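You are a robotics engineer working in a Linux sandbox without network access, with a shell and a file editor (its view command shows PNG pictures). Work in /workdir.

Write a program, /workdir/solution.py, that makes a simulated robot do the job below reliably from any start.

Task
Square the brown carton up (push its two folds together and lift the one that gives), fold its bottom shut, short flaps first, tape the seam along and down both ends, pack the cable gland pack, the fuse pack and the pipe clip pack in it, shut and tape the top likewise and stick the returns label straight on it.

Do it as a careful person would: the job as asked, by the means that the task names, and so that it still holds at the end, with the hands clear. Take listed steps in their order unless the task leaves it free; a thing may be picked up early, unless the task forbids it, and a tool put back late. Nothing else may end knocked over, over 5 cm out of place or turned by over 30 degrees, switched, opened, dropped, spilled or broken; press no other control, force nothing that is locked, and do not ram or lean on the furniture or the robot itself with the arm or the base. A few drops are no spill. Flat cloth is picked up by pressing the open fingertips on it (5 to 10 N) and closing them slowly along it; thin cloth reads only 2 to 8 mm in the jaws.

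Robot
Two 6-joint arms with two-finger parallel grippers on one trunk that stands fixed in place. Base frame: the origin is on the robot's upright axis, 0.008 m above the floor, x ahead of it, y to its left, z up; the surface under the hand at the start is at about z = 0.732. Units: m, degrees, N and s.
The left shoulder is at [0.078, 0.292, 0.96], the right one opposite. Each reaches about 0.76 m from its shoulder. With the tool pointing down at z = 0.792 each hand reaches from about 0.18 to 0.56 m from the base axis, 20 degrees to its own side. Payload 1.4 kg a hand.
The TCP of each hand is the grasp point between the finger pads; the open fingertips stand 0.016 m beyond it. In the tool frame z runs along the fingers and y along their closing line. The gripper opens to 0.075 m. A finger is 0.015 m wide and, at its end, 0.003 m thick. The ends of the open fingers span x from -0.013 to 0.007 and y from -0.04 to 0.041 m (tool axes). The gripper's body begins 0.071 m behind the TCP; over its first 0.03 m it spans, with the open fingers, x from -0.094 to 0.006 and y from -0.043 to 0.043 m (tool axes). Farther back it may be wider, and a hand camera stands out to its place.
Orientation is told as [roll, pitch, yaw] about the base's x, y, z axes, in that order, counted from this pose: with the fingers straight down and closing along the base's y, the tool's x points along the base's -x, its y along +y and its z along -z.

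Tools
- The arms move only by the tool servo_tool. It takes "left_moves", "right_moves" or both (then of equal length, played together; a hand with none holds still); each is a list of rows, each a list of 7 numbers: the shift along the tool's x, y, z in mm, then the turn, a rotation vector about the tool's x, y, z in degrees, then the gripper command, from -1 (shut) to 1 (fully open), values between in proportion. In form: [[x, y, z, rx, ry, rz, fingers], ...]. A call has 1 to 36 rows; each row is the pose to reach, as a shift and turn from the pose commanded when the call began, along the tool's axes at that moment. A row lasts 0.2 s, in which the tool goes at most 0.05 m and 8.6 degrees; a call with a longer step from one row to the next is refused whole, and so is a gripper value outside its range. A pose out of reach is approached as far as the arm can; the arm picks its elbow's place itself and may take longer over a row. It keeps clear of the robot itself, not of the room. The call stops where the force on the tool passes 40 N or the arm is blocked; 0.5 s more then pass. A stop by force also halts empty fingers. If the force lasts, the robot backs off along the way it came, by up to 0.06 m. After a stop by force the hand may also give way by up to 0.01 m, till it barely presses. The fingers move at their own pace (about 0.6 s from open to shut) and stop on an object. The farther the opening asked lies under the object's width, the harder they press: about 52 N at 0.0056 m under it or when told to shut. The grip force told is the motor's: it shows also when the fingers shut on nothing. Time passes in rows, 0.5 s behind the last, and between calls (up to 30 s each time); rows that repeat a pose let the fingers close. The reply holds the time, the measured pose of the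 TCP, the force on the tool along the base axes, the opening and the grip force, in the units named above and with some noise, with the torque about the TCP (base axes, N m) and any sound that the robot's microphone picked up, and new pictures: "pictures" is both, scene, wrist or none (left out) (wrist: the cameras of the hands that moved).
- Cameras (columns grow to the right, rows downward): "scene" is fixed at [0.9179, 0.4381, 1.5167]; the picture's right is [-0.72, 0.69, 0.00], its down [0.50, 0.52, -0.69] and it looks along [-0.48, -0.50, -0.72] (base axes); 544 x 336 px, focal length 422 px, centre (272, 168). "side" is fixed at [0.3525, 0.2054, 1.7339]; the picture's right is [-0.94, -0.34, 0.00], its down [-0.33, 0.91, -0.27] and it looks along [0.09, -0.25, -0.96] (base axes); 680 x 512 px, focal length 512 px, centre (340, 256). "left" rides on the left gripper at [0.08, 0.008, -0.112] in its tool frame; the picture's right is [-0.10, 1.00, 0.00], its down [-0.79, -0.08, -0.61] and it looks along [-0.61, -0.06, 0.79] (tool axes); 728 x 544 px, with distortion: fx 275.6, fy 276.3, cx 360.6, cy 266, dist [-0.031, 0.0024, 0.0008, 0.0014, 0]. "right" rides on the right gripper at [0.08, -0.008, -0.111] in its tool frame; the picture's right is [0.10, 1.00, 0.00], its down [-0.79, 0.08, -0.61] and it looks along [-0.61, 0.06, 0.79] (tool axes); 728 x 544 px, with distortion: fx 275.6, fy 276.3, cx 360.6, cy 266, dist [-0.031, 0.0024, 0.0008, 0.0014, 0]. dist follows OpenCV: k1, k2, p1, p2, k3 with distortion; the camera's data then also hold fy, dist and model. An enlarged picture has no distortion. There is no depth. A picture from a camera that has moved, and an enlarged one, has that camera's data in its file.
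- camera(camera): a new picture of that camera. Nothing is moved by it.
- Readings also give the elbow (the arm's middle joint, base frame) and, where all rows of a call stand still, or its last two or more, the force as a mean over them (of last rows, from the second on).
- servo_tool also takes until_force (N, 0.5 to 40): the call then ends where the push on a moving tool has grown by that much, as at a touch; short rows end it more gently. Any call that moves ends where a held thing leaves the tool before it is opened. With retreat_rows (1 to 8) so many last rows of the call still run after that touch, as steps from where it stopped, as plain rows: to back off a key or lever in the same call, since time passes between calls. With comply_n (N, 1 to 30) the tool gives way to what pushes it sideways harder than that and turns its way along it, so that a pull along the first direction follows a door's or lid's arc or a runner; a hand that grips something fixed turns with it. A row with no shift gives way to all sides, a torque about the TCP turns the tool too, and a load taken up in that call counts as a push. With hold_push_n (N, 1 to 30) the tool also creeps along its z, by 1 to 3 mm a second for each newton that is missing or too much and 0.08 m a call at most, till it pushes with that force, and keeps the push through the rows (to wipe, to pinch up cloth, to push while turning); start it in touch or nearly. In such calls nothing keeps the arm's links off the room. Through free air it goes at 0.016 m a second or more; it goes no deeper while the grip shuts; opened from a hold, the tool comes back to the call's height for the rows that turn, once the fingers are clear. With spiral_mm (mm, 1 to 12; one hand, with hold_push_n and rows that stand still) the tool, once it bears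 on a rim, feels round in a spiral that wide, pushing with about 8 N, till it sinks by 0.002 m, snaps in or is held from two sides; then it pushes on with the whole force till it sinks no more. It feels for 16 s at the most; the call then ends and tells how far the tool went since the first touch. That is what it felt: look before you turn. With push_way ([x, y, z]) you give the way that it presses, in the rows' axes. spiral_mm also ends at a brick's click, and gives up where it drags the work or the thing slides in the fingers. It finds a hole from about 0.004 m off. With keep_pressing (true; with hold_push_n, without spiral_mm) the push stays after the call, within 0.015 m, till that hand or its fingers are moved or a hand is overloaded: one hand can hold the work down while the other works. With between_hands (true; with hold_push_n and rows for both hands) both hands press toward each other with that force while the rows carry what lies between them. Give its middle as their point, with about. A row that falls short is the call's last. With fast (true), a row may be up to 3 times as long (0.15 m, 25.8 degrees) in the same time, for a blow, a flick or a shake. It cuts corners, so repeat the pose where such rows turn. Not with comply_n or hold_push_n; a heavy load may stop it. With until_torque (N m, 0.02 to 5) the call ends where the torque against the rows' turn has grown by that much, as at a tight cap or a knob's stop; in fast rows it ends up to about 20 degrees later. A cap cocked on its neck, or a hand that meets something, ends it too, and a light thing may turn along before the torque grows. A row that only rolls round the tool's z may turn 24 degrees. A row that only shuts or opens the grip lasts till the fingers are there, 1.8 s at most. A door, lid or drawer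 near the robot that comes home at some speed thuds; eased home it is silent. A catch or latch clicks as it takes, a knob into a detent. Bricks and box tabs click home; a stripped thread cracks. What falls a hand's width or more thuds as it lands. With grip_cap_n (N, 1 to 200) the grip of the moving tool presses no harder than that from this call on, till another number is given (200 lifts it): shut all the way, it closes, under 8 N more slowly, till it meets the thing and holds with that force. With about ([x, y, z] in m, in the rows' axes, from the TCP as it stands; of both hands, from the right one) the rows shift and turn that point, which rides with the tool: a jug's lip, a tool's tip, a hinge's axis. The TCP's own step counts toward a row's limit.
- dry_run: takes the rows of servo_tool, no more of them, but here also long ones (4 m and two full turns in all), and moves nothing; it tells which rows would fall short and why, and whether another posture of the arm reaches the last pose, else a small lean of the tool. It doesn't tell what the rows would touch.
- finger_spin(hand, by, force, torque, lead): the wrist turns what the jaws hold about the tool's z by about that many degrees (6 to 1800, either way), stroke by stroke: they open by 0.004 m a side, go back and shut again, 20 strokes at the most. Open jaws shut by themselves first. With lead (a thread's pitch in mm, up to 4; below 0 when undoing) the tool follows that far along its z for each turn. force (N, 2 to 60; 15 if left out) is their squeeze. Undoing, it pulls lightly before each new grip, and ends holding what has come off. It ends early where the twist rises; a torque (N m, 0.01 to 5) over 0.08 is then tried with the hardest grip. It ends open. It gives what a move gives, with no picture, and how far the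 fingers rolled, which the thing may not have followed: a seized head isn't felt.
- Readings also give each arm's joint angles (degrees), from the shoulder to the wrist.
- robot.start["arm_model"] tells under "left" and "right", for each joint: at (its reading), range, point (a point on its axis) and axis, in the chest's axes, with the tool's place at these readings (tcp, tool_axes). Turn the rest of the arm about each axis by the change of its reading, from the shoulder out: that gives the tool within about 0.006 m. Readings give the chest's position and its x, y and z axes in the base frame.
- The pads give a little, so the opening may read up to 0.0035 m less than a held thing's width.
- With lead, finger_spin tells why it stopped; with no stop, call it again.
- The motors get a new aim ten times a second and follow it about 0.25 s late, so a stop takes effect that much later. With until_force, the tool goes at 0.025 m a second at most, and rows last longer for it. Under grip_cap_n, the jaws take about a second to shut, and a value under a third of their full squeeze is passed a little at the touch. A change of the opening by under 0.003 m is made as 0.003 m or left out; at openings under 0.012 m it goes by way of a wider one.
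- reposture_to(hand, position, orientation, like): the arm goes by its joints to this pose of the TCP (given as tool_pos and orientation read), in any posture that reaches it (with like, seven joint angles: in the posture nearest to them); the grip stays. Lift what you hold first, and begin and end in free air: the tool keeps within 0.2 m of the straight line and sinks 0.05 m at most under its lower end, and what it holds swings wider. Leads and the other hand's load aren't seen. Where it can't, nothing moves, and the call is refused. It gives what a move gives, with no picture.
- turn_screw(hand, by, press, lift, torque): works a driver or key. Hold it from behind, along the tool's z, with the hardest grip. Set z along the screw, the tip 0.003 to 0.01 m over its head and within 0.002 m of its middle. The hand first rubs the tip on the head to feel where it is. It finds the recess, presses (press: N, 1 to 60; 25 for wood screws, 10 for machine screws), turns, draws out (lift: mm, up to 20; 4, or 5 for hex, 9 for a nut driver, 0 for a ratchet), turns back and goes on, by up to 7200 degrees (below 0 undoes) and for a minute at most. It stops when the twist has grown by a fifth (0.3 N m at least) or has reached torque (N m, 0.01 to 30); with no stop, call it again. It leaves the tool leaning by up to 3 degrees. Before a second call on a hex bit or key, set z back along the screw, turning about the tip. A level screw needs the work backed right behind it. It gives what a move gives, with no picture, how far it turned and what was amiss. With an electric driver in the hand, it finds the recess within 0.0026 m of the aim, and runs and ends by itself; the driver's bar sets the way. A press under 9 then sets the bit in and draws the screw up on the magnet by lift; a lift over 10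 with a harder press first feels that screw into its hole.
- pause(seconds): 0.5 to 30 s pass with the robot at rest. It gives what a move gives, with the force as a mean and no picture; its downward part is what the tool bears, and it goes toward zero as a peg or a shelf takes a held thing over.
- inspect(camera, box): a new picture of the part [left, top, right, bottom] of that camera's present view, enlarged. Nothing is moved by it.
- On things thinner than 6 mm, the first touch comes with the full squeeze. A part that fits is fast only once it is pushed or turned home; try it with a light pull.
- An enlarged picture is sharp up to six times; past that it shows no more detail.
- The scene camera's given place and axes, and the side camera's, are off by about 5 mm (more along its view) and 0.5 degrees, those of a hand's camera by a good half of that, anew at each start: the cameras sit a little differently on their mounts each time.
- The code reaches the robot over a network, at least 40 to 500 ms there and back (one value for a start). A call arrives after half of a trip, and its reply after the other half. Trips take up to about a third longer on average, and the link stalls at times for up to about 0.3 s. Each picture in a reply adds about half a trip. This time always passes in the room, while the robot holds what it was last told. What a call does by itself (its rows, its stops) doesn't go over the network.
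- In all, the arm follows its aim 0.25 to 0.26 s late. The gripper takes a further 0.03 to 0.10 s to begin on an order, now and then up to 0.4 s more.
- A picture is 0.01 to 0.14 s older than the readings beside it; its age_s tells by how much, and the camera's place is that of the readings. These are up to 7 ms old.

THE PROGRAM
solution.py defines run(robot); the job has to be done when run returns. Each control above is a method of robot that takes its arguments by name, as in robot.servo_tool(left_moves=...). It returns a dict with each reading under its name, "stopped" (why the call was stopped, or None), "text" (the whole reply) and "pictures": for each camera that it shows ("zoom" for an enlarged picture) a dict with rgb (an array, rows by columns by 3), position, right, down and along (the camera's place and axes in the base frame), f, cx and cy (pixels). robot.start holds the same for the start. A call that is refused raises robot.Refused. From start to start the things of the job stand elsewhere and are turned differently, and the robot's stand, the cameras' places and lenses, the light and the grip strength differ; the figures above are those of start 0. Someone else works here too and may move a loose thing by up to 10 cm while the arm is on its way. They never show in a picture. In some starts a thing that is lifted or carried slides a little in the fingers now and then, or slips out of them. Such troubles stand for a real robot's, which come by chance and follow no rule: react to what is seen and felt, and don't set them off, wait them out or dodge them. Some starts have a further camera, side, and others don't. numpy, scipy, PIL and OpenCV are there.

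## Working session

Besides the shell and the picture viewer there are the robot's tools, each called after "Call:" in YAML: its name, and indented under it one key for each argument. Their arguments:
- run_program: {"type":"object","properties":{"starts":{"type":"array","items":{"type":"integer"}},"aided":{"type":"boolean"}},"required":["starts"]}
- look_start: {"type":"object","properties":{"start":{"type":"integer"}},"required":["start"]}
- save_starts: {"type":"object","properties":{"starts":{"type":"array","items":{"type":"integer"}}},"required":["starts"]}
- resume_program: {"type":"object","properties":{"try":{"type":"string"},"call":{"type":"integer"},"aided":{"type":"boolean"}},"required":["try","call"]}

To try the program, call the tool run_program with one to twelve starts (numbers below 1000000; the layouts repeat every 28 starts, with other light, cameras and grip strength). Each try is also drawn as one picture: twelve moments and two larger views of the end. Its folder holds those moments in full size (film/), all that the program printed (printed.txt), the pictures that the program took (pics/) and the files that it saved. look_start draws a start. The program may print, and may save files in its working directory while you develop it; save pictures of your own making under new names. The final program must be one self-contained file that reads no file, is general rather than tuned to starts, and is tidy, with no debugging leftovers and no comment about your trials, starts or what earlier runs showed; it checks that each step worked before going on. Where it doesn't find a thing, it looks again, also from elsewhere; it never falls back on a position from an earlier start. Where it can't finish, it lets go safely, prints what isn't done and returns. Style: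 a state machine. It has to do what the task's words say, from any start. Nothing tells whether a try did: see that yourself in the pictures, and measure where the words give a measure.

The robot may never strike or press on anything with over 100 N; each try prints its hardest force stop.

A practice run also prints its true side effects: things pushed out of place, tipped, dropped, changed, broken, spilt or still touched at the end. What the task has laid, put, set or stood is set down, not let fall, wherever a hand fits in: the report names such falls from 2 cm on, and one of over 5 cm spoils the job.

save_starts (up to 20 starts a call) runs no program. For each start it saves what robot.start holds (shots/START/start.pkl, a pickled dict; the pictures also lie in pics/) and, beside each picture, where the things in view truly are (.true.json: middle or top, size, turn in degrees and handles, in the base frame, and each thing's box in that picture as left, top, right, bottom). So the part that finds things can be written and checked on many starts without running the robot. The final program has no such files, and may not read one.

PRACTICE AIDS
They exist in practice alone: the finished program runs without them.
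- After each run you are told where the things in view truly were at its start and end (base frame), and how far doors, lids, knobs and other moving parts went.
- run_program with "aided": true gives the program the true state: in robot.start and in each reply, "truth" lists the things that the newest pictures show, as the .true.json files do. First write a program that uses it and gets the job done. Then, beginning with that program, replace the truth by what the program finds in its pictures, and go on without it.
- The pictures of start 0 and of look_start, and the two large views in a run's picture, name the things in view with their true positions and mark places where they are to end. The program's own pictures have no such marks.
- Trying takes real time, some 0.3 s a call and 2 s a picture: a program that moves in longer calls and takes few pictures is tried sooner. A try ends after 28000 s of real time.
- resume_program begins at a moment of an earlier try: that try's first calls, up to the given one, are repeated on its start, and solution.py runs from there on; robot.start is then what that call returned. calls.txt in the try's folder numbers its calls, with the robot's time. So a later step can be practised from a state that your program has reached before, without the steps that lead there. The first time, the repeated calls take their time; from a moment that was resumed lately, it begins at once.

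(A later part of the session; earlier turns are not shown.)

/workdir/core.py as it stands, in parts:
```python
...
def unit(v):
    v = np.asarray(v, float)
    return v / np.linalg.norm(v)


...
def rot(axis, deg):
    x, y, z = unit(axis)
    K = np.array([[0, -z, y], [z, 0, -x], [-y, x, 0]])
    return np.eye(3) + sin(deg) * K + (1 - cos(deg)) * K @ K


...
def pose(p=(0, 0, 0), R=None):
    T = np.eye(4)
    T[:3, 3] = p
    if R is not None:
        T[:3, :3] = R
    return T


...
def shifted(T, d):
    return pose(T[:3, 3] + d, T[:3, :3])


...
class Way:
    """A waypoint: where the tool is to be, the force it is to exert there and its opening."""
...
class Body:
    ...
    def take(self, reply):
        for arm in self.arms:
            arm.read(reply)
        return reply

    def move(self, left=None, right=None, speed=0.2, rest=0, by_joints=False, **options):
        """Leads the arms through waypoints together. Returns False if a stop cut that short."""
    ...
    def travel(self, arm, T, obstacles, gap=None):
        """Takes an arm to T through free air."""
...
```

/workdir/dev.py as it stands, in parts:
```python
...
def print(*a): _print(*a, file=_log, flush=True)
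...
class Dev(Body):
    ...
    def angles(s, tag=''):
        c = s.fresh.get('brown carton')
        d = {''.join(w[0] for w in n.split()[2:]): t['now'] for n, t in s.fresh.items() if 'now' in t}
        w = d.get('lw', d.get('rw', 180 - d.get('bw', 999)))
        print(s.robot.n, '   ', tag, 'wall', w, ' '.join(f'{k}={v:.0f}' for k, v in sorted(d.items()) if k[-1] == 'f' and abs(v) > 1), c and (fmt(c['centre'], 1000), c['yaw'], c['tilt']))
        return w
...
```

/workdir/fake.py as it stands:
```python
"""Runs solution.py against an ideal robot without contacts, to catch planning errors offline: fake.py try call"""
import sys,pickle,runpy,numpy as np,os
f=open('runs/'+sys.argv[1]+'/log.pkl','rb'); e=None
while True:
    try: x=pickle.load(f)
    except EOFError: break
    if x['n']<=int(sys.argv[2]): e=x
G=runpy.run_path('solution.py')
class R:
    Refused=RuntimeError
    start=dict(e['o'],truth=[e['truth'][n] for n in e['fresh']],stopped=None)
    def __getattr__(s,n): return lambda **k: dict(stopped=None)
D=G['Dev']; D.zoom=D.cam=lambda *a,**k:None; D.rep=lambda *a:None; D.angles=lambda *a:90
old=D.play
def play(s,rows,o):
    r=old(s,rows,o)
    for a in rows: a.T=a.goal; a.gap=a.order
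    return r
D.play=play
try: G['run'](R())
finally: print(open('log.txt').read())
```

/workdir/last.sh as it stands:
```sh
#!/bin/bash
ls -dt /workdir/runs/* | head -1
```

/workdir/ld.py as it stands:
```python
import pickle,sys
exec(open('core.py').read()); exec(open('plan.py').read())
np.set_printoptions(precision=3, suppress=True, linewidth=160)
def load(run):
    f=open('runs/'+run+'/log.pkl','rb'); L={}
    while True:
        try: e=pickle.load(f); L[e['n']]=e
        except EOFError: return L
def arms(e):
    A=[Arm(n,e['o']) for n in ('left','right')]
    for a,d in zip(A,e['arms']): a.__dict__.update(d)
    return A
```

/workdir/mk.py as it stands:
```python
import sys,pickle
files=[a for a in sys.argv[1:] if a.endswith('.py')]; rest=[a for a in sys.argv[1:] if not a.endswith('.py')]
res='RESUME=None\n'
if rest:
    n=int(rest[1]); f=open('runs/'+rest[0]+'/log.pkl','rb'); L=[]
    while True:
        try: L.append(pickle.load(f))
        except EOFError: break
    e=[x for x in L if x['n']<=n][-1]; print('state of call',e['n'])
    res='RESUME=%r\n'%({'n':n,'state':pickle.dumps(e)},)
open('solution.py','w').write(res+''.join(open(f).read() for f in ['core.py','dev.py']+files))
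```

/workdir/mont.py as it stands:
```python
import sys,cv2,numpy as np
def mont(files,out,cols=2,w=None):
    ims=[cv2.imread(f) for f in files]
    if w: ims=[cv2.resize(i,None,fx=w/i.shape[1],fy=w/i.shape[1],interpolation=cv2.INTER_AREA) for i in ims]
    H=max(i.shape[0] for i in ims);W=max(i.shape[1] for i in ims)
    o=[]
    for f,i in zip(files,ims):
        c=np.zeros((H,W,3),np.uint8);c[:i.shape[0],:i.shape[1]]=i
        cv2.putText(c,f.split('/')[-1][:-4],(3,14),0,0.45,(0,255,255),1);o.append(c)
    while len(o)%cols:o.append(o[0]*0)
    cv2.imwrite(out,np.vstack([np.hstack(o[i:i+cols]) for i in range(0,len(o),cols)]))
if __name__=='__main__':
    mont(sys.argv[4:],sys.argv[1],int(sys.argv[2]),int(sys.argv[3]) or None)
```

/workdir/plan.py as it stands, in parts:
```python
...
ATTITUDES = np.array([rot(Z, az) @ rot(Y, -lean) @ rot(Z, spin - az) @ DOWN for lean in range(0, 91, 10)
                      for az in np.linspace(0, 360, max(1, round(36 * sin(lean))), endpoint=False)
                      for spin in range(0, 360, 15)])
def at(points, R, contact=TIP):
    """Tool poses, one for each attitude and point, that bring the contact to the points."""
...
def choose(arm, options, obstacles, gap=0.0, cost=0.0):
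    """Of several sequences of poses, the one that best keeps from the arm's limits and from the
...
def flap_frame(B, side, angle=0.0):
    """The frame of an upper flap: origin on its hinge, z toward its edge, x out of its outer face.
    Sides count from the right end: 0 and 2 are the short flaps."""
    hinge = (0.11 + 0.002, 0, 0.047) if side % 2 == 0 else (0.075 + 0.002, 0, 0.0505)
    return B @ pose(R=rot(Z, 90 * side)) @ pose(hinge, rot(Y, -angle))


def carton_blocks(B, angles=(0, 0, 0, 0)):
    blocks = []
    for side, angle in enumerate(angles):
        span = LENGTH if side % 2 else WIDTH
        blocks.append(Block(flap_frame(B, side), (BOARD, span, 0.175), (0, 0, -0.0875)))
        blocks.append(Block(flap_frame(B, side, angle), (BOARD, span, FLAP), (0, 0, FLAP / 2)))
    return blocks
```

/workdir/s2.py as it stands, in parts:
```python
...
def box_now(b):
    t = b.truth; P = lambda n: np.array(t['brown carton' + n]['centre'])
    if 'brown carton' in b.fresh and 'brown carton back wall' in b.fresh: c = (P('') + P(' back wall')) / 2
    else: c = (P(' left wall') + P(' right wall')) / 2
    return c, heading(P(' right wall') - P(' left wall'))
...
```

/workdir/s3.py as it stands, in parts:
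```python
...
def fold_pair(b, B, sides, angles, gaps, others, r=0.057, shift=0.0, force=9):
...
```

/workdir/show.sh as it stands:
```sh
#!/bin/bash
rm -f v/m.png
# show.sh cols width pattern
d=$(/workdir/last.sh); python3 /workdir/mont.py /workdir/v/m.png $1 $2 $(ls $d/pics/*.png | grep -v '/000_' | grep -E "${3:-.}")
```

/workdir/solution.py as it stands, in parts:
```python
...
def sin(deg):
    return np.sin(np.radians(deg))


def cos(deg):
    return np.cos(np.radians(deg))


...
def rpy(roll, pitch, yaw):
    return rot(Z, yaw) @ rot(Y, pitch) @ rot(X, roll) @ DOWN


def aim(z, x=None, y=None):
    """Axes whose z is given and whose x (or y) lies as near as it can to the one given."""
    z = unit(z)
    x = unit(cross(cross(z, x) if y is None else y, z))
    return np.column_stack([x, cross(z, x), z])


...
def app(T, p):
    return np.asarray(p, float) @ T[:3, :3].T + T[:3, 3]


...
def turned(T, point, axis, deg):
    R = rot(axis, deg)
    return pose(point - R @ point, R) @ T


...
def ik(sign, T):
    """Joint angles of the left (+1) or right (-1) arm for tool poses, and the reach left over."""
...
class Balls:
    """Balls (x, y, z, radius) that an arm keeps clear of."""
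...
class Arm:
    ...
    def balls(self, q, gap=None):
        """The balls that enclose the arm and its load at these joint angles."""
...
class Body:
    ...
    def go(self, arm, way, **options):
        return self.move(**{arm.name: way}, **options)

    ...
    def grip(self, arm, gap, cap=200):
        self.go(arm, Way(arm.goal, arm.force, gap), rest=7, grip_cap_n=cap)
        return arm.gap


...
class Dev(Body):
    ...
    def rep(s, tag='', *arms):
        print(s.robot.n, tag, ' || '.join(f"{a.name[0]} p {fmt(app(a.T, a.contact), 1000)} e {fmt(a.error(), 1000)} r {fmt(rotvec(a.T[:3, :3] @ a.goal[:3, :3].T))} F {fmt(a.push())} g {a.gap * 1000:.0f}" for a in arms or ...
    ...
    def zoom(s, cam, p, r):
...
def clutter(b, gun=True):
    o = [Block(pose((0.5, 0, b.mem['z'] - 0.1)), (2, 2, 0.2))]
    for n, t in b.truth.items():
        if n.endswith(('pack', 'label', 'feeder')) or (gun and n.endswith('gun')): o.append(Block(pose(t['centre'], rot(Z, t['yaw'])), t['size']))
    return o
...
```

```bash
cd /workdir && cat $(./last.sh)/log.txt | cut -c1-150
```

```text
n in tool [-0. -0.  1.]
5 0.15 r p 378,-156,755 e 1,-22,1 r -4,-0,-0 F -1,4,-5 g 0
6 0.23 r p 387,-194,755 e 1,20,1 r 4,-0,0 F 1,-4,-3 g 0
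6      wall 2.1  ('388,18,744', -83.0, 0)
n in tool [ 0.64 -0.    0.77]
10 0.15 r p 382,-171,762 e 5,-36,8 r -8,-2,-4 F 4,6,-14 g 0
11 0.23 r p 387,-186,763 e 0,28,9 r 6,-1,4 F 2,-4,-6 g 0
11      wall 2.1  ('390,18,744', -82.0, 0)
n in tool [ 0.26 -0.    0.97]
15 0.15 r p 379,-164,757 e 3,-29,3 r -6,-1,-1 F -1,5,-7 g 0
16 0.23 r p 385,-186,758 e -1,28,4 r 6,0,2 F 1,-5,-3 g 0
16      wall 2.0  ('390,18,744', -82.0, 0)
n in tool [-0.26 -0.    0.97]
20 0.15 r p 379,-151,756 e 3,-16,2 r -3,-0,1 F -2,3,-5 g 0
21 0.23 r p 389,-193,755 e 2,21,1 r 4,-1,-1 F 1,-4,-4 g 0
21      wall 2.0  ('390,18,744', -82.0, 0)
n in tool [-0.5  -0.    0.87]
!! reach 23 right [17. 71. 51. 88. 84.  9.]
25 0.15 r p 391,-160,756 e 14,-25,2 r -3,-3,2 F -4,5,-5 g 0
26 0.23 r p 393,-191,756 e 7,23,2 r 4,-2,-2 F -0,-4,-5 g 0
26      wall 2.1  ('391,20,744', -81.0, 0)
!! reach 27 right [18. 68. 51. 90. 84.  9.]
n in tool [-0.   -0.5   0.87]
30 0.15 r p 381,-157,755 e 4,-23,1 r -4,-1,-1 F -1,8,-11 g 0
31 0.23 r p 385,-207,755 e -2,7,1 r 1,0,0 F 0,-2,-2 g 0
31      wall 2.1  ('391,19,744', -81.0, 0)
n in tool [ 0.41 -0.41  0.82]
35 0.15 r p 379,-171,759 e 2,-37,5 r -6,0,-4 F 9,17,-31 g 0
36 0.23 r p 382,-204,758 e -4,10,4 r 3,1,1 F 0,-2,-6 g 0
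36      wall 2.1  ('392,20,744', -81.0, 0)
n in tool [-0.41 -0.41  0.82]
40 0.15 r p 381,-155,756 e 5,-20,2 r -3,-1,1 F -2,6,-8 g 0
41 0.23 r p 386,-203,756 e -0,11,2 r 2,0,-0 F 1,-3,-3 g 0
41      wall 2.1  ('392,20,744', -81.0, 0)
```

```bash
cd /workdir && sed -i 's/for a in rows: a.T/for a in rows[0]: a.T/' fake.py && cat > e9.py <<'E'
def run(robot):
    b = Dev(robot)
    c, yaw = box_now(b); B = pose(c, rot(Z, yaw + 3)); print(c, yaw)
    A = (0, 15, 30, 45, 60, 75, 90, 105, 120, 135)
    plans, O = fold_pair(b, B, (2, 0), A, np.interp(A, [60, 105], [0.055, 0.0]), (0, 0, 0, 0), shift=(0.005, 0.005), force=4)
    for arm in (b.right, b.left): b.travel(arm, shifted(plans[arm][0].T, 0.05 * Z - arm.sign * 0.015 * B[:3, 0]), O, 0.055)
    b.move(*(shifted(arm.goal, -0.05 * Z) for arm in b.arms), speed=0.08); b.angles()
    lo = 0
    for n, t in ((7, 0.5), (7, 0.5), (7, 30), (7, 30), (9, 0.5), (9, 0.5), (9, 30), (9, 30)):
        b.move(*(plans[arm][lo:n] for arm in b.arms), speed=0.08); b.take(b.robot.pause(seconds=t)); b.angles(t); lo = 1
        b.move(*([Way(w.T, gap=w.gap) for w in plans[arm][1:n][::-1]] for arm in b.arms), speed=0.08); b.angles()
    b.take(b.robot.pause(seconds=30)); b.angles()
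E
python3 mk.py plan.py s1.py s2.py s3.py e9.py 028_start22 30; python3 fake.py 028_start22 30
```

```text
state of call 30
[ 0.393 -0.081  0.869] -70.10456866523435
choose right free 33 room 0.09 z [ 0.25  0.43 -0.87] x [-0.43 -0.75 -0.5 ]
choose left free 28 room -0.06 z [ 0.3  -0.17 -0.94] x [-0.69 -0.71 -0.09]
```

Call:
resume_program:
  try: "028_start22"
  call: 30
  aided: true

```text
start 22: the program ran to its end; ended at 268 s after 28 calls; force stops 0; side effects: none; picture: runs/038_start22/film.png
truly, at the start (base frame, m): brown carton middle [0.388, 0.018, 0.744], turned -83.0 degrees; cable gland pack middle [0.334, 0.222, 0.762], turned -67.0 degrees; brown carton inside top [0.344, 0.013, 0.821], turned -83.0 degrees; fuse pack middle [0.437, 0.199, 0.752], turned -172.0 degrees; pipe clip pack middle [0.287, 0.366, 0.761], turned -46.0 degrees; returns label middle [0.553, 0.252, 0.817], turned -97.0 degrees; brown carton front bottom flap middle [0.3, 0.008, 0.744], turned to 0.0 degrees (shut 90.0, open 0.0); brown carton left bottom flap middle [0.299, 0.043, 0.751], turned to 0.0 degrees (shut 90.0, open 0.0); brown carton back bottom flap middle [0.318, -0.141, 0.753], turned to 0.0 degrees (shut 90.0, open 0.0); brown carton right bottom flap middle [0.326, -0.176, 0.747], turned to -0.0 degrees (shut 90.0, open 0.0); brown carton left wall middle [0.384, 0.053, 0.751], turned to 2.0 degrees (shut 90.0, open 0.0); brown carton back wall middle [0.406, -0.13, 0.753], turned to 178.0 degrees (shut 90.0, open 0.0); brown carton right wall middle [0.411, -0.166, 0.747], turned to 2.0 degrees (shut 90.0, open 0.0); brown carton front top flap middle [0.476, 0.029, 0.744], turned to 0.0 degrees (shut 90.0, open 0.0); brown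 carton left top flap middle [0.468, 0.064, 0.751], turned to 0.0 degrees (shut 90.0, open 0.0); brown carton back top flap middle [0.494, -0.12, 0.753], turned to 0.0 degrees (shut 90.0, open 0.0)
truly, at the end (base frame, m): brown carton middle [0.322, -0.108, 0.869], turned -70.0 degrees; cable gland pack middle [0.334, 0.222, 0.762], turned -67.0 degrees; brown carton inside top [0.394, -0.083, 0.913], turned -70.0 degrees; fuse pack middle [0.437, 0.199, 0.752], turned -172.0 degrees; pipe clip pack middle [0.287, 0.366, 0.761], turned -46.0 degrees; returns label middle [0.553, 0.252, 0.817], turned -97.0 degrees; brown carton right bottom flap middle [0.422, -0.155, 0.922], turned to 79.6 degrees (shut 90.0, open 0.0); brown carton left bottom flap middle [0.369, -0.017, 0.92], turned to 83.7 degrees (shut 90.0, open 0.0); brown carton front bottom flap middle [0.321, -0.109, 0.958], turned to -1.4 degrees (shut 90.0, open 0.0); brown carton right wall middle [0.433, -0.191, 0.869], turned to 87.4 degrees (shut 90.0, open 0.0); brown carton back bottom flap middle [0.47, -0.063, 0.958], turned to -1.4 degrees (shut 90.0, open 0.0); brown carton left wall middle [0.358, 0.02, 0.869], turned to 87.4 degrees (shut 90.0, open 0.0); brown carton back wall middle [0.469, -0.063, 0.869], turned to 92.6 degrees (shut 90.0, open 0.0); brown carton right top flap middle [0.433, -0.191, 0.784], turned to -0.0 degrees (shut 90.0, open 0.0); brown carton left top flap middle [0.358, 0.02, 0.784], turned to -0.0 degrees (shut 90.0, open 0.0); brown carton front top flap middle [0.322, -0.108, 0.78], turned to 0.7 degrees (shut 90.0, open 0.0)
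truly, parts that move: brown carton front bottom flap turns from 90 (shut) to 0 (open) degrees: 0 at the start, -1.5 to 0 on the way, -1.4 at the end; brown carton left bottom flap turns from 90 (shut) to 0 (open) degrees: 0 at the start, 0 to 138.3 on the way, 83.7 at the end; brown carton back bottom flap turns from 90 (shut) to 0 (open) degrees: 0 at the start, -1.5 to 0.5 on the way, -1.4 at the end; brown carton right bottom flap turns from 90 (shut) to 0 (open) degrees: -0 at the start, -0 to 135.6 on the way, 79.6 at the end; brown carton left wall turns from 90 (shut) to 0 (open) degrees: 2 at the start, 2 to 89.4 on the way, 87.4 at the end; brown carton back wall turns from 90 (shut) to 0 (open) degrees: 178 at the start, 90.6 to 178 on the way, 92.6 at the end; brown carton right wall turns from 90 (shut) to 0 (open) degrees: 2 at the start, 2 to 89.4 on the way, 87.4 at the end; brown carton front top flap turns from 90 (shut) to 0 (open) degrees: 0 at the start, 0 to 1.7 on the way, 0.7 at the end
```

```bash
cd /workdir && cat $(./last.sh)/log.txt | cut -c1-150
```

```text
[ 0.393 -0.081  0.869] -70.10456866523435
choose right free 33 room 0.09 z [ 0.25  0.43 -0.87] x [-0.43 -0.75 -0.5 ]
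choose left free 28 room -0.06 z [ 0.3  -0.17 -0.94] x [-0.69 -0.71 -0.09]
33      wall 76.3  ('317,-91,869', -70.0, 90)
35     0.5 wall 89.4 bbf=-1 fbf=-1 lbf=95 rbf=101 ('323,-106,869', -73.0, 90)
36      wall 87.0 bbf=-1 fbf=-1 lbf=51 rbf=50 ('323,-110,869', -71.0, 90)
38     0.5 wall 87.7 bbf=-1 fbf=-1 lbf=91 rbf=103 ('323,-110,869', -72.0, 90)
39      wall 87.0 bbf=-1 fbf=-1 lbf=52 rbf=58 ('326,-111,869', -69.0, 90)
41     30 wall 87.7 bbf=-2 fbf=-1 lbf=94 rbf=105 ('327,-111,869', -70.0, 90)
42      wall 87.0 bbf=-1 fbf=-2 lbf=56 rbf=62 ('328,-113,869', -68.0, 90)
44     30 wall 87.5 bbf=-2 fbf=-2 lbf=95 rbf=105 ('328,-113,869', -68.0, 90)
45      wall 87.0 bbf=-1 fbf=-2 lbf=56 rbf=62 ('329,-115,869', -67.0, 90)
47     0.5 wall 87.4 bbf=-2 fbf=-2 lbf=132 rbf=130 ('329,-114,869', -68.0, 90)
48      wall 87.1 bbf=-1 fbf=-2 lbf=72 rbf=72 ('327,-111,869', -68.0, 90)
50     0.5 wall 87.1 bbf=-2 fbf=-1 lbf=135 rbf=132 ('325,-113,869', -68.0, 90)
51      wall 87.4 bbf=-1 fbf=-1 lbf=77 rbf=76 ('326,-111,869', -69.0, 90)
53     30 wall 87.0 bbf=-1 fbf=-1 lbf=136 rbf=132 ('324,-112,869', -69.0, 90)
54      wall 87.4 bbf=-1 fbf=-1 lbf=82 rbf=79 ('323,-109,869', -70.0, 90)
56     30 wall 87.1 bbf=-1 fbf=-1 lbf=138 rbf=133 ('322,-111,869', -70.0, 90)
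57      wall 87.4 bbf=-1 fbf=-1 lbf=84 rbf=80 ('322,-108,869', -70.0, 90)
58      wall 87.4 bbf=-1 fbf=-1 lbf=84 rbf=80 ('322,-108,869', -70.0, 90)
```

```bash
cd /workdir
cat > s4.py <<'E'
def straddle(B, side, roll, pitch, gap, d, up):
    H = flap_frame(B, side, roll)
    R = aim(cos(pitch) * B[:3, 0] - sin(pitch) * H[:3, 2], x=-H[:3, 2])
    inner = app(B, [-0.078, (2 - side) * (0.075 - d), 0.051 + up])
    return pose(inner + gap / 2 * H[:3, 0] - R @ [0.01, 0, 0.016], R)
def others(arm, P, gaps):
    return [[Balls(arm.balls(ik(arm.sign, T)[0], g) + [0, 0, 0, 0.01])] for T, g in zip(P, np.broadcast_to(gaps, len(P)))]
def start_long(b, B, rest=75, F1=3):
    L, R = b.arms; C = clutter(b)
    def scene(s, a1=0):
        A = [s, 0, s, 0]; A[F1] = a1
        return C + carton_blocks(B, A)
    steps = [(15, 0.065, 0.022, 0.10), (15, 0.065, 0.022, 0.03), (15, 0.065, 0.02, 0), (35, 0.035, 0.014, 0), (60, 0.01, 0.01, 0.004)]
    gaps = [s[1] for s in steps]
    loose = lambda O: O[:len(C) + 2 * F1 + 1] + O[len(C) + 2 * F1 + 2:]
    S = choose(L, np.array([[straddle(B, F1, r, p, g, d, u) for r, g, d, u in steps] for p in range(20, 56, 5)]), [scene(rest), scene(rest), scene(92), loose(scene(92)), loose(scene(92))], gaps)
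    pts = [app(B, [0.065, (F1 - 2) * 0.02, 0.049 + u]) for u in (0.09, 0.035, 0, 0, 0)]
    lean = 1 + ATTITUDES[:, 2, 2]
    P = choose(R, at(pts, ATTITUDES), [o + e for o, e in zip([scene(rest), scene(rest), scene(92), scene(92, 30), scene(92, 55)], others(L, S, gaps))], 0, 2 * lean)
    b.travel(R, P[0], scene(rest), 0); b.travel(L, S[0], scene(rest), gaps[0])
    for k in range(1, 5):
        assert b.move(Way(S[k], -2 * Z * (k > 1), gaps[k]), Way(P[k], -2 * Z * (k > 1)), speed=0.08); b.angles()
    b.grip(L, 0, 15); b.take(b.robot.pause(seconds=10)); b.rep(); b.angles()
    H = flap_frame(B, F1, 40); back = turned(S[4], H[:3, 3], H[:3, 1], 25)
    b.go(L, [Way(back, gap=0.008), Way(shifted(back, 0.014 * H[:3, 0] + 0.004 * Z), gap=0.05)], speed=0.06, rest=2); b.angles()
    b.move(L.goal @ pose([0, 0, -0.1]), P[0], speed=0.1); b.angles()
def cover(B, a, pitch, yaw=0, x=-0.06, r=0.05):
    gap = min(0.075, 2 * (0.075 - r * sin(a)))
    R = rot(Z, yaw) @ aim(cos(pitch) * B[:3, 0] - sin(pitch) * Z, x=-B[:3, 0] - Z)
    return Way(pose(app(B, [x, 0, 0.0525 + r * cos(a)]) - R @ [0.011, 0, 0.016], R), gap=gap)
E
cat > e9.py <<'E'
def run(robot):
    b = Dev(robot); L, R = b.arms
    c, yaw = box_now(b); B = pose(c, rot(Z, yaw)); print(c, yaw)
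    b.move(*(shifted(arm.goal, 0.06 * Z - arm.sign * 0.05 * B[:3, 0]) for arm in b.arms))
    start_long(b, B)
    c, yaw = box_now(b); B = pose(c, rot(Z, yaw)); print(c, yaw)
    A = (0, 20, 40, 60, 75, 90)
    plans, O = fold_pair(b, B, (1, 3), A, [0] * 6, (80, 0, 80, 0), r=0.055, shift=(0.04, -0.035), force=6)
    for arm in b.arms: b.travel(arm, shifted(plans[arm][0].T, 0.01 * Z + arm.sign * 0.025 * B[:3, 1]), O, 0)
    for i, a in enumerate(A):
        assert b.move(*(plans[arm][i] for arm in b.arms), speed=0.08); b.rep(a); b.angles()
    b.take(b.robot.pause(seconds=12)); b.zoom('scene', B[:3, 3] + 0.05 * Z, 0.2)
    b.move(*([plans[arm][i].T for i in (4, 3, 2, 1)] + [shifted(plans[arm][1].T, 0.05 * Z)] for arm in b.arms), speed=0.08); b.angles()
    c, yaw = box_now(b); B = pose(c, rot(Z, yaw)); print(c, yaw)
    b.travel(R, pose([0.4, -0.4, 0.95], rpy(0, -20, 0)), O)
    b.travel(L, shifted(cover(B, 40, 50).T, 0.04 * Z), clutter(b) + carton_blocks(B, (90, 50, 90, 50)), 0.075)
    for a, f in ((40, 0), (60, 3), (75, 6), (90, 8), (90, 12), (90, 16)):
        w = cover(B, a, 50); w.force = -f * Z
        b.go(L, w, speed=0.08); b.rep(a, L); b.angles()
    b.zoom('scene', B[:3, 3] + 0.05 * Z, 0.2)
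E
python3 mk.py plan.py s1.py s2.py s3.py s4.py e9.py 038_start22 57; python3 fake.py 038_start22 57
```

```text
state of call 57
[ 0.395 -0.085  0.869] -70.43223141871051
choose left free 27 room 0.19 z [ 0.2  -0.89 -0.41] x [-0.36  0.32 -0.88]
choose right free 19 room 0.33 z [ 0.3   0.17 -0.94] x [-0.66 -0.68 -0.33]
[ 0.395 -0.086  0.869] -70.43223141871051
choose right free 41 room 0.78 z [ 0.47  0.17 -0.87] x [ 0.27 -0.96 -0.04]
choose left free 19 room 0.38 z [-0.22 -0.84 -0.5 ] x [-0.12  0.53 -0.84]
!! reach 69 left [ 22.  64.  14.  90.  31. -62.]
[ 0.395 -0.086  0.869] -70.43223141871051
```

Call:
resume_program:
  try: "038_start22"
  call: 57
  aided: true

```text
start 22: the program ran to its end; ended at 313 s after 33 calls; force stops 0; side effects: pk carton back bottom is still touched; picture: runs/039_start22/film.png
truly, at the start (base frame, m): brown carton middle [0.388, 0.018, 0.744], turned -83.0 degrees; cable gland pack middle [0.334, 0.222, 0.762], turned -67.0 degrees; brown carton inside top [0.344, 0.013, 0.821], turned -83.0 degrees; fuse pack middle [0.437, 0.199, 0.752], turned -172.0 degrees; pipe clip pack middle [0.287, 0.366, 0.761], turned -46.0 degrees; returns label middle [0.553, 0.252, 0.817], turned -97.0 degrees; brown carton front bottom flap middle [0.3, 0.008, 0.744], turned to 0.0 degrees (shut 90.0, open 0.0); brown carton left bottom flap middle [0.299, 0.043, 0.751], turned to 0.0 degrees (shut 90.0, open 0.0); brown carton back bottom flap middle [0.318, -0.141, 0.753], turned to 0.0 degrees (shut 90.0, open 0.0); brown carton right bottom flap middle [0.326, -0.176, 0.747], turned to -0.0 degrees (shut 90.0, open 0.0); brown carton left wall middle [0.384, 0.053, 0.751], turned to 2.0 degrees (shut 90.0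, open 0.0); brown carton back wall middle [0.406, -0.13, 0.753], turned to 178.0 degrees (shut 90.0, open 0.0); brown carton right wall middle [0.411, -0.166, 0.747], turned to 2.0 degrees (shut 90.0, open 0.0); brown carton front top flap middle [0.476, 0.029, 0.744], turned to 0.0 degrees (shut 90.0, open 0.0); brown carton left top flap middle [0.468, 0.064, 0.751], turned to 0.0 degrees (shut 90.0, open 0.0); brown carton back top flap middle [0.494, -0.12, 0.753], turned to 0.0 degrees (shut 90.0, open 0.0)
truly, at the end (base frame, m): brown carton middle [0.265, -0.136, 0.869], turned -49.0 degrees; cable gland pack middle [0.334, 0.222, 0.762], turned -67.0 degrees; brown carton inside top [0.324, -0.086, 0.913], turned -49.0 degrees; fuse pack middle [0.437, 0.199, 0.752], turned -172.0 degrees; pipe clip pack middle [0.287, 0.366, 0.761], turned -46.0 degrees; returns label middle [0.553, 0.252, 0.817], turned -97.0 degrees; brown carton back bottom flap middle [0.385, -0.042, 0.958], turned to 2.2 degrees (shut 90.0, open 0.0); brown carton left bottom flap middle [0.277, -0.034, 0.916], turned to 88.7 degrees (shut 90.0, open 0.0); brown carton back wall middle [0.386, -0.041, 0.869], turned to 92.5 degrees (shut 90.0, open 0.0); brown carton front bottom flap middle [0.288, -0.116, 0.943], turned to 52.4 degrees (shut 90.0, open 0.0); brown carton left wall middle [0.253, -0.004, 0.869], turned to 87.5 degrees (shut 90.0, open 0.0); brown carton right bottom flap middle [0.375, -0.144, 0.919], turned to 85.3 degrees (shut 90.0, open 0.0); brown carton back top flap middle [0.387, -0.04, 0.78], turned to -1.5 degrees (shut 90.0, open 0.0); brown carton left top flap middle [0.253, -0.004, 0.784], turned to -0.0 degrees (shut 90.0, open 0.0); brown carton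 right wall middle [0.399, -0.174, 0.869], turned to 87.5 degrees (shut 90.0, open 0.0); brown carton front top flap middle [0.266, -0.135, 0.78], turned to 1.7 degrees (shut 90.0, open 0.0)
truly, parts that move: brown carton front bottom flap turns from 90 (shut) to 0 (open) degrees: 0 at the start, -1.5 to 90.3 on the way, 52.4 at the end; brown carton left bottom flap turns from 90 (shut) to 0 (open) degrees: 0 at the start, 0 to 138.3 on the way, 88.7 at the end; brown carton back bottom flap turns from 90 (shut) to 0 (open) degrees: 0 at the start, -1.5 to 2.3 on the way, 2.2 at the end; brown carton right bottom flap turns from 90 (shut) to 0 (open) degrees: -0 at the start, -0 to 135.6 on the way, 85.3 at the end; brown carton left wall turns from 90 (shut) to 0 (open) degrees: 2 at the start, 2 to 90.7 on the way, 87.5 at the end; brown carton back wall turns from 90 (shut) to 0 (open) degrees: 178 at the start, 89.3 to 178 on the way, 92.5 at the end; brown carton right wall turns from 90 (shut) to 0 (open) degrees: 2 at the start, 2 to 90.7 on the way, 87.5 at the end; brown carton front top flap turns from 90 (shut) to 0 (open) degrees: 0 at the start, -6.5 to 1.7 on the way, 1.7 at the end
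```

```bash
cd /workdir && cat $(./last.sh)/log.txt | cut -c1-150; ./show.sh 2 600 zoom
```

```text
[ 0.395 -0.085  0.869] -70.43223141871051
choose left free 27 room 0.19 z [ 0.2  -0.89 -0.41] x [-0.36  0.32 -0.88]
choose right free 19 room 0.33 z [ 0.3   0.17 -0.94] x [-0.66 -0.68 -0.33]
61      wall 87.4 bbf=-1 fbf=-1 lbf=84 rbf=80 ('322,-108,869', -70.0, 90)
62      wall 87.4 bbf=-1 fbf=-1 lbf=96 rbf=95 ('322,-108,869', -70.0, 90)
63      wall 89.7 bbf=-1 fbf=12 lbf=91 rbf=97 ('328,-104,869', -74.0, 90)
STOP 64 row 5 (left hand): the held thing left the tool
65      wall 90.5 bbf=-1 fbf=53 lbf=90 rbf=98 ('328,-105,873', -75.0, 91)
67  l p 315,-37,933 e -0,-1,-0 r -0,-1,-1 F 0,1,-1 g 3 || r p 439,-140,917 e 3,-0,-1 r 0,-1,-0 F -0,0,-3 g 0
67      wall 89.6 bbf=-1 fbf=59 lbf=90 rbf=100 ('325,-106,876', -75.0, 92)
68      wall 87.9 bbf=-1 fbf=32 lbf=88 rbf=96 ('326,-101,869', -75.0, 90)
69      wall 87.7 bbf=-1 fbf=31 lbf=88 rbf=81 ('311,-88,869', -77.0, 90)
[ 0.387 -0.073  0.869] -76.83274830512222
choose right free 40 room 0.80 z [ 0.47  0.17 -0.87] x [ 0.27 -0.96 -0.04]
choose left free 16 room 0.21 z [-0.22 -0.84 -0.5 ] x [-0.37  0.54 -0.75]
!! reach 70 left [ 21.  65.  14.  90.  31. -48.]
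72 0 l p 458,-16,973 e 2,1,-2 r 0,1,0 F 0,-1,-1 g 0 || r p 299,-57,973 e -2,0,-2 r -0,1,0 F 1,1,-1 g 0
72      wall 87.7 bbf=-1 fbf=31 lbf=88 rbf=81 ('311,-88,869', -77.0, 90)
73 20 l p 436,-19,966 e -0,2,-6 r 0,2,0 F -3,-2,-2 g 0 || r p 317,-52,973 e -2,2,1 r 0,-0,0 F 7,2,-5 g 0
73      wall 87.5 bbf=1 btf=1 fbf=34 lbf=88 rbf=81 ('299,-97,869', -73.0, 90)
74 40 l p 441,-18,962 e 21,7,-1 r 0,-4,2 F -7,-4,-6 g 0 || r p 325,-49,970 e -11,0,7 r 0,1,1 F 12,3,-12 g 0
74      wall 87.3 btf=5 fbf=36 ftf=-3 lbf=88 rbf=82 ('304,-95,869', -73.0, 90)
75 60 l p 448,-16,944 e 40,12,-6 r 1,-8,3 F -8,-4,-7 g 0 || r p 336,-46,965 e -12,1,16 r 0,1,1 F 13,3,-17 g 0
75      wall 87.2 btf=10 fbf=42 ftf=-6 lbf=89 rbf=83 ('311,-93,868', -73.0, 90)
76 75 l p 448,-15,931 e 47,14,-6 r 2,-9,4 F -7,-5,-7 g 0 || r p 343,-43,956 e -11,2,19 r 1,-0,1 F 13,3,-20 g 0
76      wall 87.2 btf=10 fbf=54 ftf=-6 lbf=89 rbf=85 ('311,-93,868', -73.0, 90)
77 90 l p 436,-24,923 e 37,5,0 r 1,-8,3 F -4,-2,-7 g 0 || r p 342,-49,924 e -15,-5,1 r -1,3,1 F 8,2,-14 g 0
77      wall 87.4 btf=2 fbf=90 ftf=-1 lbf=90 rbf=90 ('303,-106,869', -70.0, 90)
81      wall 87.4 fbf=53 lbf=89 rbf=87 ('293,-115,869', -65.0, 90)
[ 0.364 -0.086  0.869] -64.92133212048539
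84 40 l p 344,-37,969 e 2,2,2 r 0,0,1 F 1,-2,-3 g 75
84      wall 87.4 fbf=53 lbf=89 rbf=85 ('272,-130,869', -50.0, 90)
85 60 l p 336,-28,938 e -6,11,-16 r 3,3,1 F 1,-2,-3 g 63
85      wall 87.5 bbf=1 fbf=52 ftf=1 lbf=89 rbf=85 ('267,-134,869', -49.0, 90)
86 75 l p 339,-29,938 e -3,9,-4 r 2,2,1 F 2,-4,-11 g 55
86      wall 87.5 bbf=2 btf=-1 fbf=52 ftf=2 lbf=89 rbf=85 ('266,-136,869', -49.0, 90)
87 90 l p 341,-30,938 e -1,9,9 r 1,1,1 F 4,-7,-17 g 50
87      wall 87.5 bbf=2 btf=-2 fbf=52 ftf=2 lbf=89 rbf=85 ('265,-136,869', -49.0, 90)
88 90 l p 340,-30,937 e -2,9,9 r 1,0,1 F 4,-7,-21 g 50
88      wall 87.5 bbf=2 btf=-2 fbf=52 ftf=2 lbf=89 rbf=85 ('265,-136,869', -49.0, 90)
89 90 l p 339,-26,930 e -3,12,1 r 2,1,2 F 3,-6,-24 g 50
89      wall 87.5 bbf=2 btf=-2 fbf=52 ftf=2 lbf=89 rbf=85 ('265,-136,869', -49.0, 90)
```

```bash
cd /workdir && cat > s4.py <<'E'
def straddle(B, roll, pitch, gap, d, up):
    H = flap_frame(B, 1, roll)
    R = aim(cos(pitch) * B[:3, 0] - sin(pitch) * H[:3, 2], x=-H[:3, 2])
    inner = app(B, [-0.078, 0.075 - d, 0.051 + up])
    return pose(inner + gap / 2 * H[:3, 0] - R @ [0.01, 0, 0.016], R)
def others(arm, P, gaps):
    return [[Balls(arm.balls(ik(arm.sign, T)[0], g) * [1, 1, 1, 1.3])] for T, g in zip(P, np.broadcast_to(gaps, len(P)))]
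def cover(B, a, pitch, yaw=0, x=-0.06, r=0.05):
    gap = min(0.075, 2 * (0.075 - r * sin(a)))
    R = rot(Z, yaw) @ aim(cos(pitch) * B[:3, 0] - sin(pitch) * Z, x=-B[:3, 0] - Z)
    return Way(pose(app(B, [x, 0, 0.0525 + r * cos(a)]) - R @ [0.011, 0, 0.016], R), gap=gap)
def longs(b, B, rest=75):
    L, R = b.arms; C = clutter(b); by = B[:3, 1]
    scene = lambda s, a1=0, a2=0: C + carton_blocks(B, (s, a1, s, a2))
    steps = [(15, 0.065, 0.022, 0.10), (15, 0.065, 0.022, 0.03), (15, 0.065, 0.02, 0), (35, 0.035, 0.011, 0), (60, 0.01, 0.007, 0.002)]
    gaps = [s[1] for s in steps]
    loose = lambda O: O[:len(C) + 3] + O[len(C) + 4:]
    S = choose(L, np.array([[straddle(B, r, p, g, d, u) for r, g, d, u in steps] for p in range(10, 56, 5)]), [scene(rest), scene(rest), scene(92), loose(scene(92)), loose(scene(92, 0, 30))], gaps)
    pts = [app(B, [0.065, -0.02, 0.049 + u]) for u in (0.09, 0.035, 0, 0, 0)]
    lean = 1 + ATTITUDES[:, 2, 2]
    P = choose(R, at(pts, ATTITUDES), [o + e for o, e in zip([scene(rest), scene(rest), scene(92), scene(92, 30), scene(92, 55)], others(L, S, gaps))], 0, 2 * lean)
    A = (0, 0, 15, 30, 45, 60, 75, 90)
    pts = [app(flap_frame(B, 3, a), [0.003 if i else 0.03, 0.01, 0.058]) for i, a in enumerate(A)]
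    Q = choose(R, at(pts, ATTITUDES), [scene(90, 58, a) + others(L, S[-1:], 0)[0] for a in A], 0, 2 * (1 - ATTITUDES[:, :, 2] @ unit(by - Z)))
    b.travel(R, P[0], scene(rest), 0); b.travel(L, S[0], scene(rest), gaps[0])
    for k in range(1, 5):
        assert b.move(Way(S[k], -2 * Z * (k > 1), gaps[k]), Way(P[k], -2 * Z * (k > 1)), speed=0.08); b.angles()
    b.grip(L, 0, 25); b.rep(); b.angles()
    b.move(Way(S[4], -6 * Z), P[0], speed=0.1); b.angles()
    b.travel(R, Q[0], scene(90, 58), 0)
    for a, T in zip(A[1:], Q[1:]):
        F = -min(5.5, a / 5) * flap_frame(B, 3, a)[:3, 0]
        assert b.move(Way(S[4], -6 * Z - 0.7 * (F @ by) * by), Way(T, F), speed=0.08); b.rep(a); b.angles()
    b.zoom('scene', B[:3, 3] + 0.05 * Z, 0.2)
    H = flap_frame(B, 1, 40); back = turned(S[4], H[:3, 3], H[:3, 1], 22)
    b.move([Way(back, gap=0.008), Way(shifted(back, 0.010 * H[:3, 0] + 0.008 * Z), gap=0.05)], Way(Q[-1], -13 * Z), speed=0.06, rest=2); b.angles()
    b.move(L.goal @ pose([0, 0, -0.07]), speed=0.1); b.angles()
    g = 0.05
    def press(a, up=0):
        T = cover(B, 90, 45).T
        return shifted(T, app(flap_frame(B, 1, a), [0.003, 0.06, 0.052]) - app(flap_frame(B, 1, 90), [0.003, 0.06, 0.052]) + up * Z)
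    b.travel(L, press(15, 0.04), scene(90, 35, 90), g)
    for a in (15, 35, 50, 70, 90):
        b.go(L, Way(press(a), -np.interp(a, [35, 70], [0, 5]) * flap_frame(B, 1, a)[:3, 0]), speed=0.08); b.rep(a); b.angles()
    b.move(Way(press(90), -13 * Z), Q[-1], speed=0.05); b.go(R, shifted(Q[-1], 0.06 * Z - 0.03 * by)); b.rep(); b.angles()
    b.zoom('scene', B[:3, 3] + 0.05 * Z, 0.2)
E
cat > e9.py <<'E'
def run(robot):
    b = Dev(robot); L, R = b.arms
    c, yaw = box_now(b); B = pose(c, rot(Z, yaw)); print(c, yaw)
    b.move(*(shifted(arm.goal, 0.06 * Z - arm.sign * 0.05 * B[:3, 0]) for arm in b.arms))
    longs(b, B)
    for f in (10, 8, 6, 13):
        b.go(L, Way(L.goal, -f * Z)); b.take(b.robot.pause(seconds=10)); b.rep(f, L); b.angles()
E
python3 mk.py plan.py s1.py s2.py s3.py s4.py e9.py 038_start22 57; python3 fake.py 038_start22 57
```

```text
state of call 57
[ 0.395 -0.085  0.869] -70.43223141871051
choose left free 20 room 0.10 z [ 0.39 -0.89 -0.25] x [ 0.15  0.33 -0.93]
choose right free 19 room 0.56 z [ 0.34  0.   -0.94] x [-0.91 -0.26 -0.33]
choose right free 37 room 1.33 z [ 0.69  0.33 -0.64] x [-0.4  -0.56 -0.72]
```

Call:
resume_program:
  try: "038_start22"
  call: 57
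  aided: true

```text
start 22: the program ran to its end; ended at 341 s after 42 calls; force stops 0; side effects: pk carton back bottom is still touched; picture: runs/040_start22/film.png
truly, at the start (base frame, m): brown carton middle [0.388, 0.018, 0.744], turned -83.0 degrees; cable gland pack middle [0.334, 0.222, 0.762], turned -67.0 degrees; brown carton inside top [0.344, 0.013, 0.821], turned -83.0 degrees; fuse pack middle [0.437, 0.199, 0.752], turned -172.0 degrees; pipe clip pack middle [0.287, 0.366, 0.761], turned -46.0 degrees; returns label middle [0.553, 0.252, 0.817], turned -97.0 degrees; brown carton front bottom flap middle [0.3, 0.008, 0.744], turned to 0.0 degrees (shut 90.0, open 0.0); brown carton left bottom flap middle [0.299, 0.043, 0.751], turned to 0.0 degrees (shut 90.0, open 0.0); brown carton back bottom flap middle [0.318, -0.141, 0.753], turned to 0.0 degrees (shut 90.0, open 0.0); brown carton right bottom flap middle [0.326, -0.176, 0.747], turned to -0.0 degrees (shut 90.0, open 0.0); brown carton left wall middle [0.384, 0.053, 0.751], turned to 2.0 degrees (shut 90.0, open 0.0); brown carton back wall middle [0.406, -0.13, 0.753], turned to 178.0 degrees (shut 90.0, open 0.0); brown carton right wall middle [0.411, -0.166, 0.747], turned to 2.0 degrees (shut 90.0, open 0.0); brown carton front top flap middle [0.476, 0.029, 0.744], turned to 0.0 degrees (shut 90.0, open 0.0); brown carton left top flap middle [0.468, 0.064, 0.751], turned to 0.0 degrees (shut 90.0, open 0.0); brown carton back top flap middle [0.494, -0.12, 0.753], turned to 0.0 degrees (shut 90.0, open 0.0)
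truly, at the end (base frame, m): brown carton middle [0.373, -0.121, 0.869], turned -51.0 degrees; cable gland pack middle [0.334, 0.222, 0.762], turned -67.0 degrees; brown carton inside top [0.433, -0.073, 0.913], turned -51.0 degrees; fuse pack middle [0.437, 0.199, 0.752], turned -172.0 degrees; pipe clip pack middle [0.287, 0.366, 0.761], turned -46.0 degrees; returns label middle [0.553, 0.252, 0.817], turned -97.0 degrees; brown carton left bottom flap middle [0.388, -0.019, 0.915], turned to 90.0 degrees (shut 90.0, open 0.0); brown carton front bottom flap middle [0.373, -0.12, 0.958], turned to 1.0 degrees (shut 90.0, open 0.0); brown carton left wall middle [0.365, 0.012, 0.869], turned to 87.4 degrees (shut 90.0, open 0.0); brown carton back bottom flap middle [0.467, -0.054, 0.919], turned to 90.3 degrees (shut 90.0, open 0.0); brown carton back wall middle [0.497, -0.03, 0.869], turned to 92.6 degrees (shut 90.0, open 0.0); brown carton right bottom flap middle [0.482, -0.132, 0.915], turned to 90.0 degrees (shut 90.0, open 0.0); brown carton left top flap middle [0.365, 0.012, 0.784], turned to -0.0 degrees (shut 90.0, open 0.0); brown carton front top flap middle [0.374, -0.119, 0.78], turned to 3.7 degrees (shut 90.0, open 0.0); brown carton right wall middle [0.504, -0.163, 0.869], turned to 87.4 degrees (shut 90.0, open 0.0); brown carton right top flap middle [0.504, -0.163, 0.784], turned to 0.0 degrees (shut 90.0, open 0.0)
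truly, parts that move: brown carton front bottom flap turns from 90 (shut) to 0 (open) degrees: 0 at the start, -1.4 to 8.2 on the way, 1 at the end; brown carton left bottom flap turns from 90 (shut) to 0 (open) degrees: 0 at the start, 0 to 100.1 on the way, 90 at the end; brown carton back bottom flap turns from 90 (shut) to 0 (open) degrees: 0 at the start, -1.4 to 90.3 on the way, 90.3 at the end; brown carton right bottom flap turns from 90 (shut) to 0 (open) degrees: -0 at the start, -0 to 99.2 on the way, 90 at the end; brown carton left wall turns from 90 (shut) to 0 (open) degrees: 2 at the start, 2 to 87.5 on the way, 87.4 at the end; brown carton back wall turns from 90 (shut) to 0 (open) degrees: 178 at the start, 92.5 to 178 on the way, 92.6 at the end; brown carton right wall turns from 90 (shut) to 0 (open) degrees: 2 at the start, 2 to 87.5 on the way, 87.4 at the end; brown carton front top flap turns from 90 (shut) to 0 (open) degrees: 0 at the start, -13.1 to 3.7 on the way, 3.7 at the end
```

```bash
cd /workdir && tail -n +5 $(./last.sh)/log.txt | cut -c1-150; ./show.sh 2 600 zoom
```

```text
61      wall 87.4 bbf=-1 fbf=-1 lbf=84 rbf=80 ('322,-108,869', -70.0, 90)
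62      wall 87.4 bbf=-1 fbf=-1 lbf=94 rbf=98 ('322,-108,869', -70.0, 90)
63      wall 87.5 bbf=7 fbf=-1 lbf=100 rbf=98 ('322,-108,869', -71.0, 90)
STOP 64 row 6 (left hand): the held thing left the tool
STOP 65 row 1 (left hand): the held thing left the tool
STOP 66 row 1 (left hand): the held thing left the tool
STOP 67 row 1 (left hand): the held thing left the tool
68      wall 87.5 bbf=46 fbf=-1 lbf=90 rbf=99 ('325,-121,869', -67.0, 90)
69  l p 429,7,932 e 0,0,1 r -1,1,0 F 3,-2,-3 g 3 || r p 398,-155,913 e 0,-1,-5 r -1,0,-0 F 0,0,-2 g 0
69      wall 87.5 bbf=54 fbf=-1 lbf=91 rbf=99 ('325,-121,869', -67.0, 90)
70      wall 87.4 bbf=54 fbf=-1 lbf=91 rbf=89 ('325,-121,869', -67.0, 90)
72 0 l p 428,7,930 e -0,0,-1 r -1,1,0 F 3,-2,-7 g 3 || r p 322,-121,974 e -2,0,-4 r -1,1,0 F 2,1,-1 g 0
72      wall 87.5 bbf=54 fbf=2 lbf=92 rbf=89 ('325,-121,869', -67.0, 90)
73 15 l p 429,7,930 e 0,0,-1 r -1,1,1 F -1,-1,-6 g 3 || r p 332,-120,967 e -5,-3,-9 r -1,2,0 F 5,2,-1 g 0
73      wall 87.4 bbf=54 btf=2 fbf=8 lbf=92 rbf=89 ('330,-121,869', -66.0, 90)
74 30 l p 432,9,930 e 3,3,-1 r -1,1,2 F -5,-0,-5 g 3 || r p 338,-121,951 e -13,-9,-20 r -3,4,0 F 6,3,-1 g 0
74      wall 87.4 bbf=55 btf=4 fbf=8 lbf=92 rbf=89 ('338,-120,870', -64.0, 90)
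75 45 l p 434,13,930 e 5,6,-1 r -1,1,3 F -5,-1,-5 g 3 || r p 341,-123,933 e -22,-15,-30 r -5,6,0 F 7,3,-3 g 0
75      wall 87.4 bbf=55 btf=5 fbf=4 lbf=92 rbf=89 ('343,-119,870', -64.0, 90)
76 60 l p 437,16,930 e 9,10,-1 r -1,1,4 F -6,0,-5 g 3 || r p 347,-122,922 e -25,-17,-29 r -5,7,-0 F 8,4,-7 g 0
76      wall 87.4 bbf=55 btf=6 fbf=5 ftf=-2 lbf=92 rbf=89 ('349,-117,869', -62.0, 90)
77 75 l p 443,23,930 e 14,17,-1 r -1,1,6 F -5,-2,-5 g 3 || r p 357,-117,920 e -21,-15,-18 r -4,5,0 F 10,5,-13 g 0
77      wall 87.4 bbf=55 btf=8 fbf=3 ftf=-7 lbf=92 rbf=89 ('359,-113,868', -60.0, 90)
78 90 l p 448,30,929 e 19,24,-2 r -1,1,8 F -3,-4,-5 g 3 || r p 366,-112,917 e -15,-11,-5 r -2,3,0 F 12,5,-17 g 0
78      wall 87.4 bbf=55 btf=10 fbf=2 ftf=-13 lbf=92 rbf=89 ('369,-108,867', -59.0, 90)
81      wall 87.4 bbf=31 fbf=2 lbf=89 rbf=88 ('368,-125,869', -55.0, 90)
82      wall 87.4 bbf=31 fbf=2 lbf=89 rbf=88 ('368,-125,869', -55.0, 90)
84 15 l p 418,-23,977 e 1,-1,-0 r -0,-0,-0 F 0,-1,-1 g 50 || r p 318,-141,849 e -63,-40,-73 r -10,17,1 F 1,0,-2 g 0
84      wall 87.4 bbf=32 fbf=2 lbf=89 rbf=88 ('368,-125,869', -55.0, 90)
85 35 l p 412,-24,975 e 11,4,5 r -0,-2,1 F -1,-2,-2 g 50 || r p 317,-141,849 e -64,-40,-73 r -10,17,1 F 1,0,-2 g 0
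85      wall 87.5 bbf=34 fbf=2 lbf=87 rbf=88 ('368,-125,869', -54.0, 90)
86 50 l p 399,-29,966 e 7,3,4 r -0,-2,1 F -2,-1,-2 g 50 || r p 317,-141,849 e -64,-40,-73 r -10,17,1 F 1,0,-2 g 0
86      wall 87.5 bbf=48 fbf=2 ftf=1 lbf=87 rbf=89 ('368,-125,869', -52.0, 90)
87 70 l p 390,-34,951 e 8,0,4 r -0,-2,1 F -3,-0,-4 g 50 || r p 317,-141,849 e -64,-40,-73 r -10,17,1 F 1,0,-2 g 0
87      wall 87.5 bbf=67 fbf=2 ftf=1 lbf=87 rbf=89 ('368,-125,869', -52.0, 90)
88 90 l p 388,-36,938 e 10,0,9 r -0,-2,1 F 0,-2,-8 g 50 || r p 317,-141,849 e -64,-40,-73 r -10,17,1 F 1,0,-2 g 0
88      wall 87.4 bbf=80 fbf=2 ftf=1 lbf=89 rbf=90 ('368,-125,869', -52.0, 90)
90  l p 391,-30,925 e 13,6,-4 r 2,-3,1 F -3,0,-10 g 50 || r p 354,-112,982 e 1,-1,-0 r -0,-0,-0 F -4,-1,4 g 0
90      wall 87.4 bbf=90 btf=6 ftf=2 lbf=90 rbf=90 ('376,-118,869', -51.0, 90)
93 10 l p 390,-31,926 e 12,5,-3 r 2,-3,1 F -2,0,-8 g 50
93      wall 87.4 bbf=90 btf=5 ftf=4 lbf=90 rbf=90 ('374,-120,869', -51.0, 90)
95 8 l p 391,-32,927 e 13,4,-2 r 1,-3,1 F -2,0,-6 g 50
95      wall 87.4 bbf=90 btf=4 ftf=4 lbf=90 rbf=90 ('374,-120,869', -51.0, 90)
97 6 l p 390,-33,928 e 12,3,-1 r 1,-3,1 F -2,0,-5 g 50
97      wall 87.4 bbf=90 btf=3 ftf=4 lbf=90 rbf=90 ('373,-121,869', -51.0, 90)
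99 13 l p 388,-32,925 e 10,4,-4 r 1,-2,1 F -2,0,-11 g 50
99      wall 87.4 bbf=90 btf=3 ftf=4 lbf=90 rbf=90 ('373,-121,869', -51.0, 90)
```

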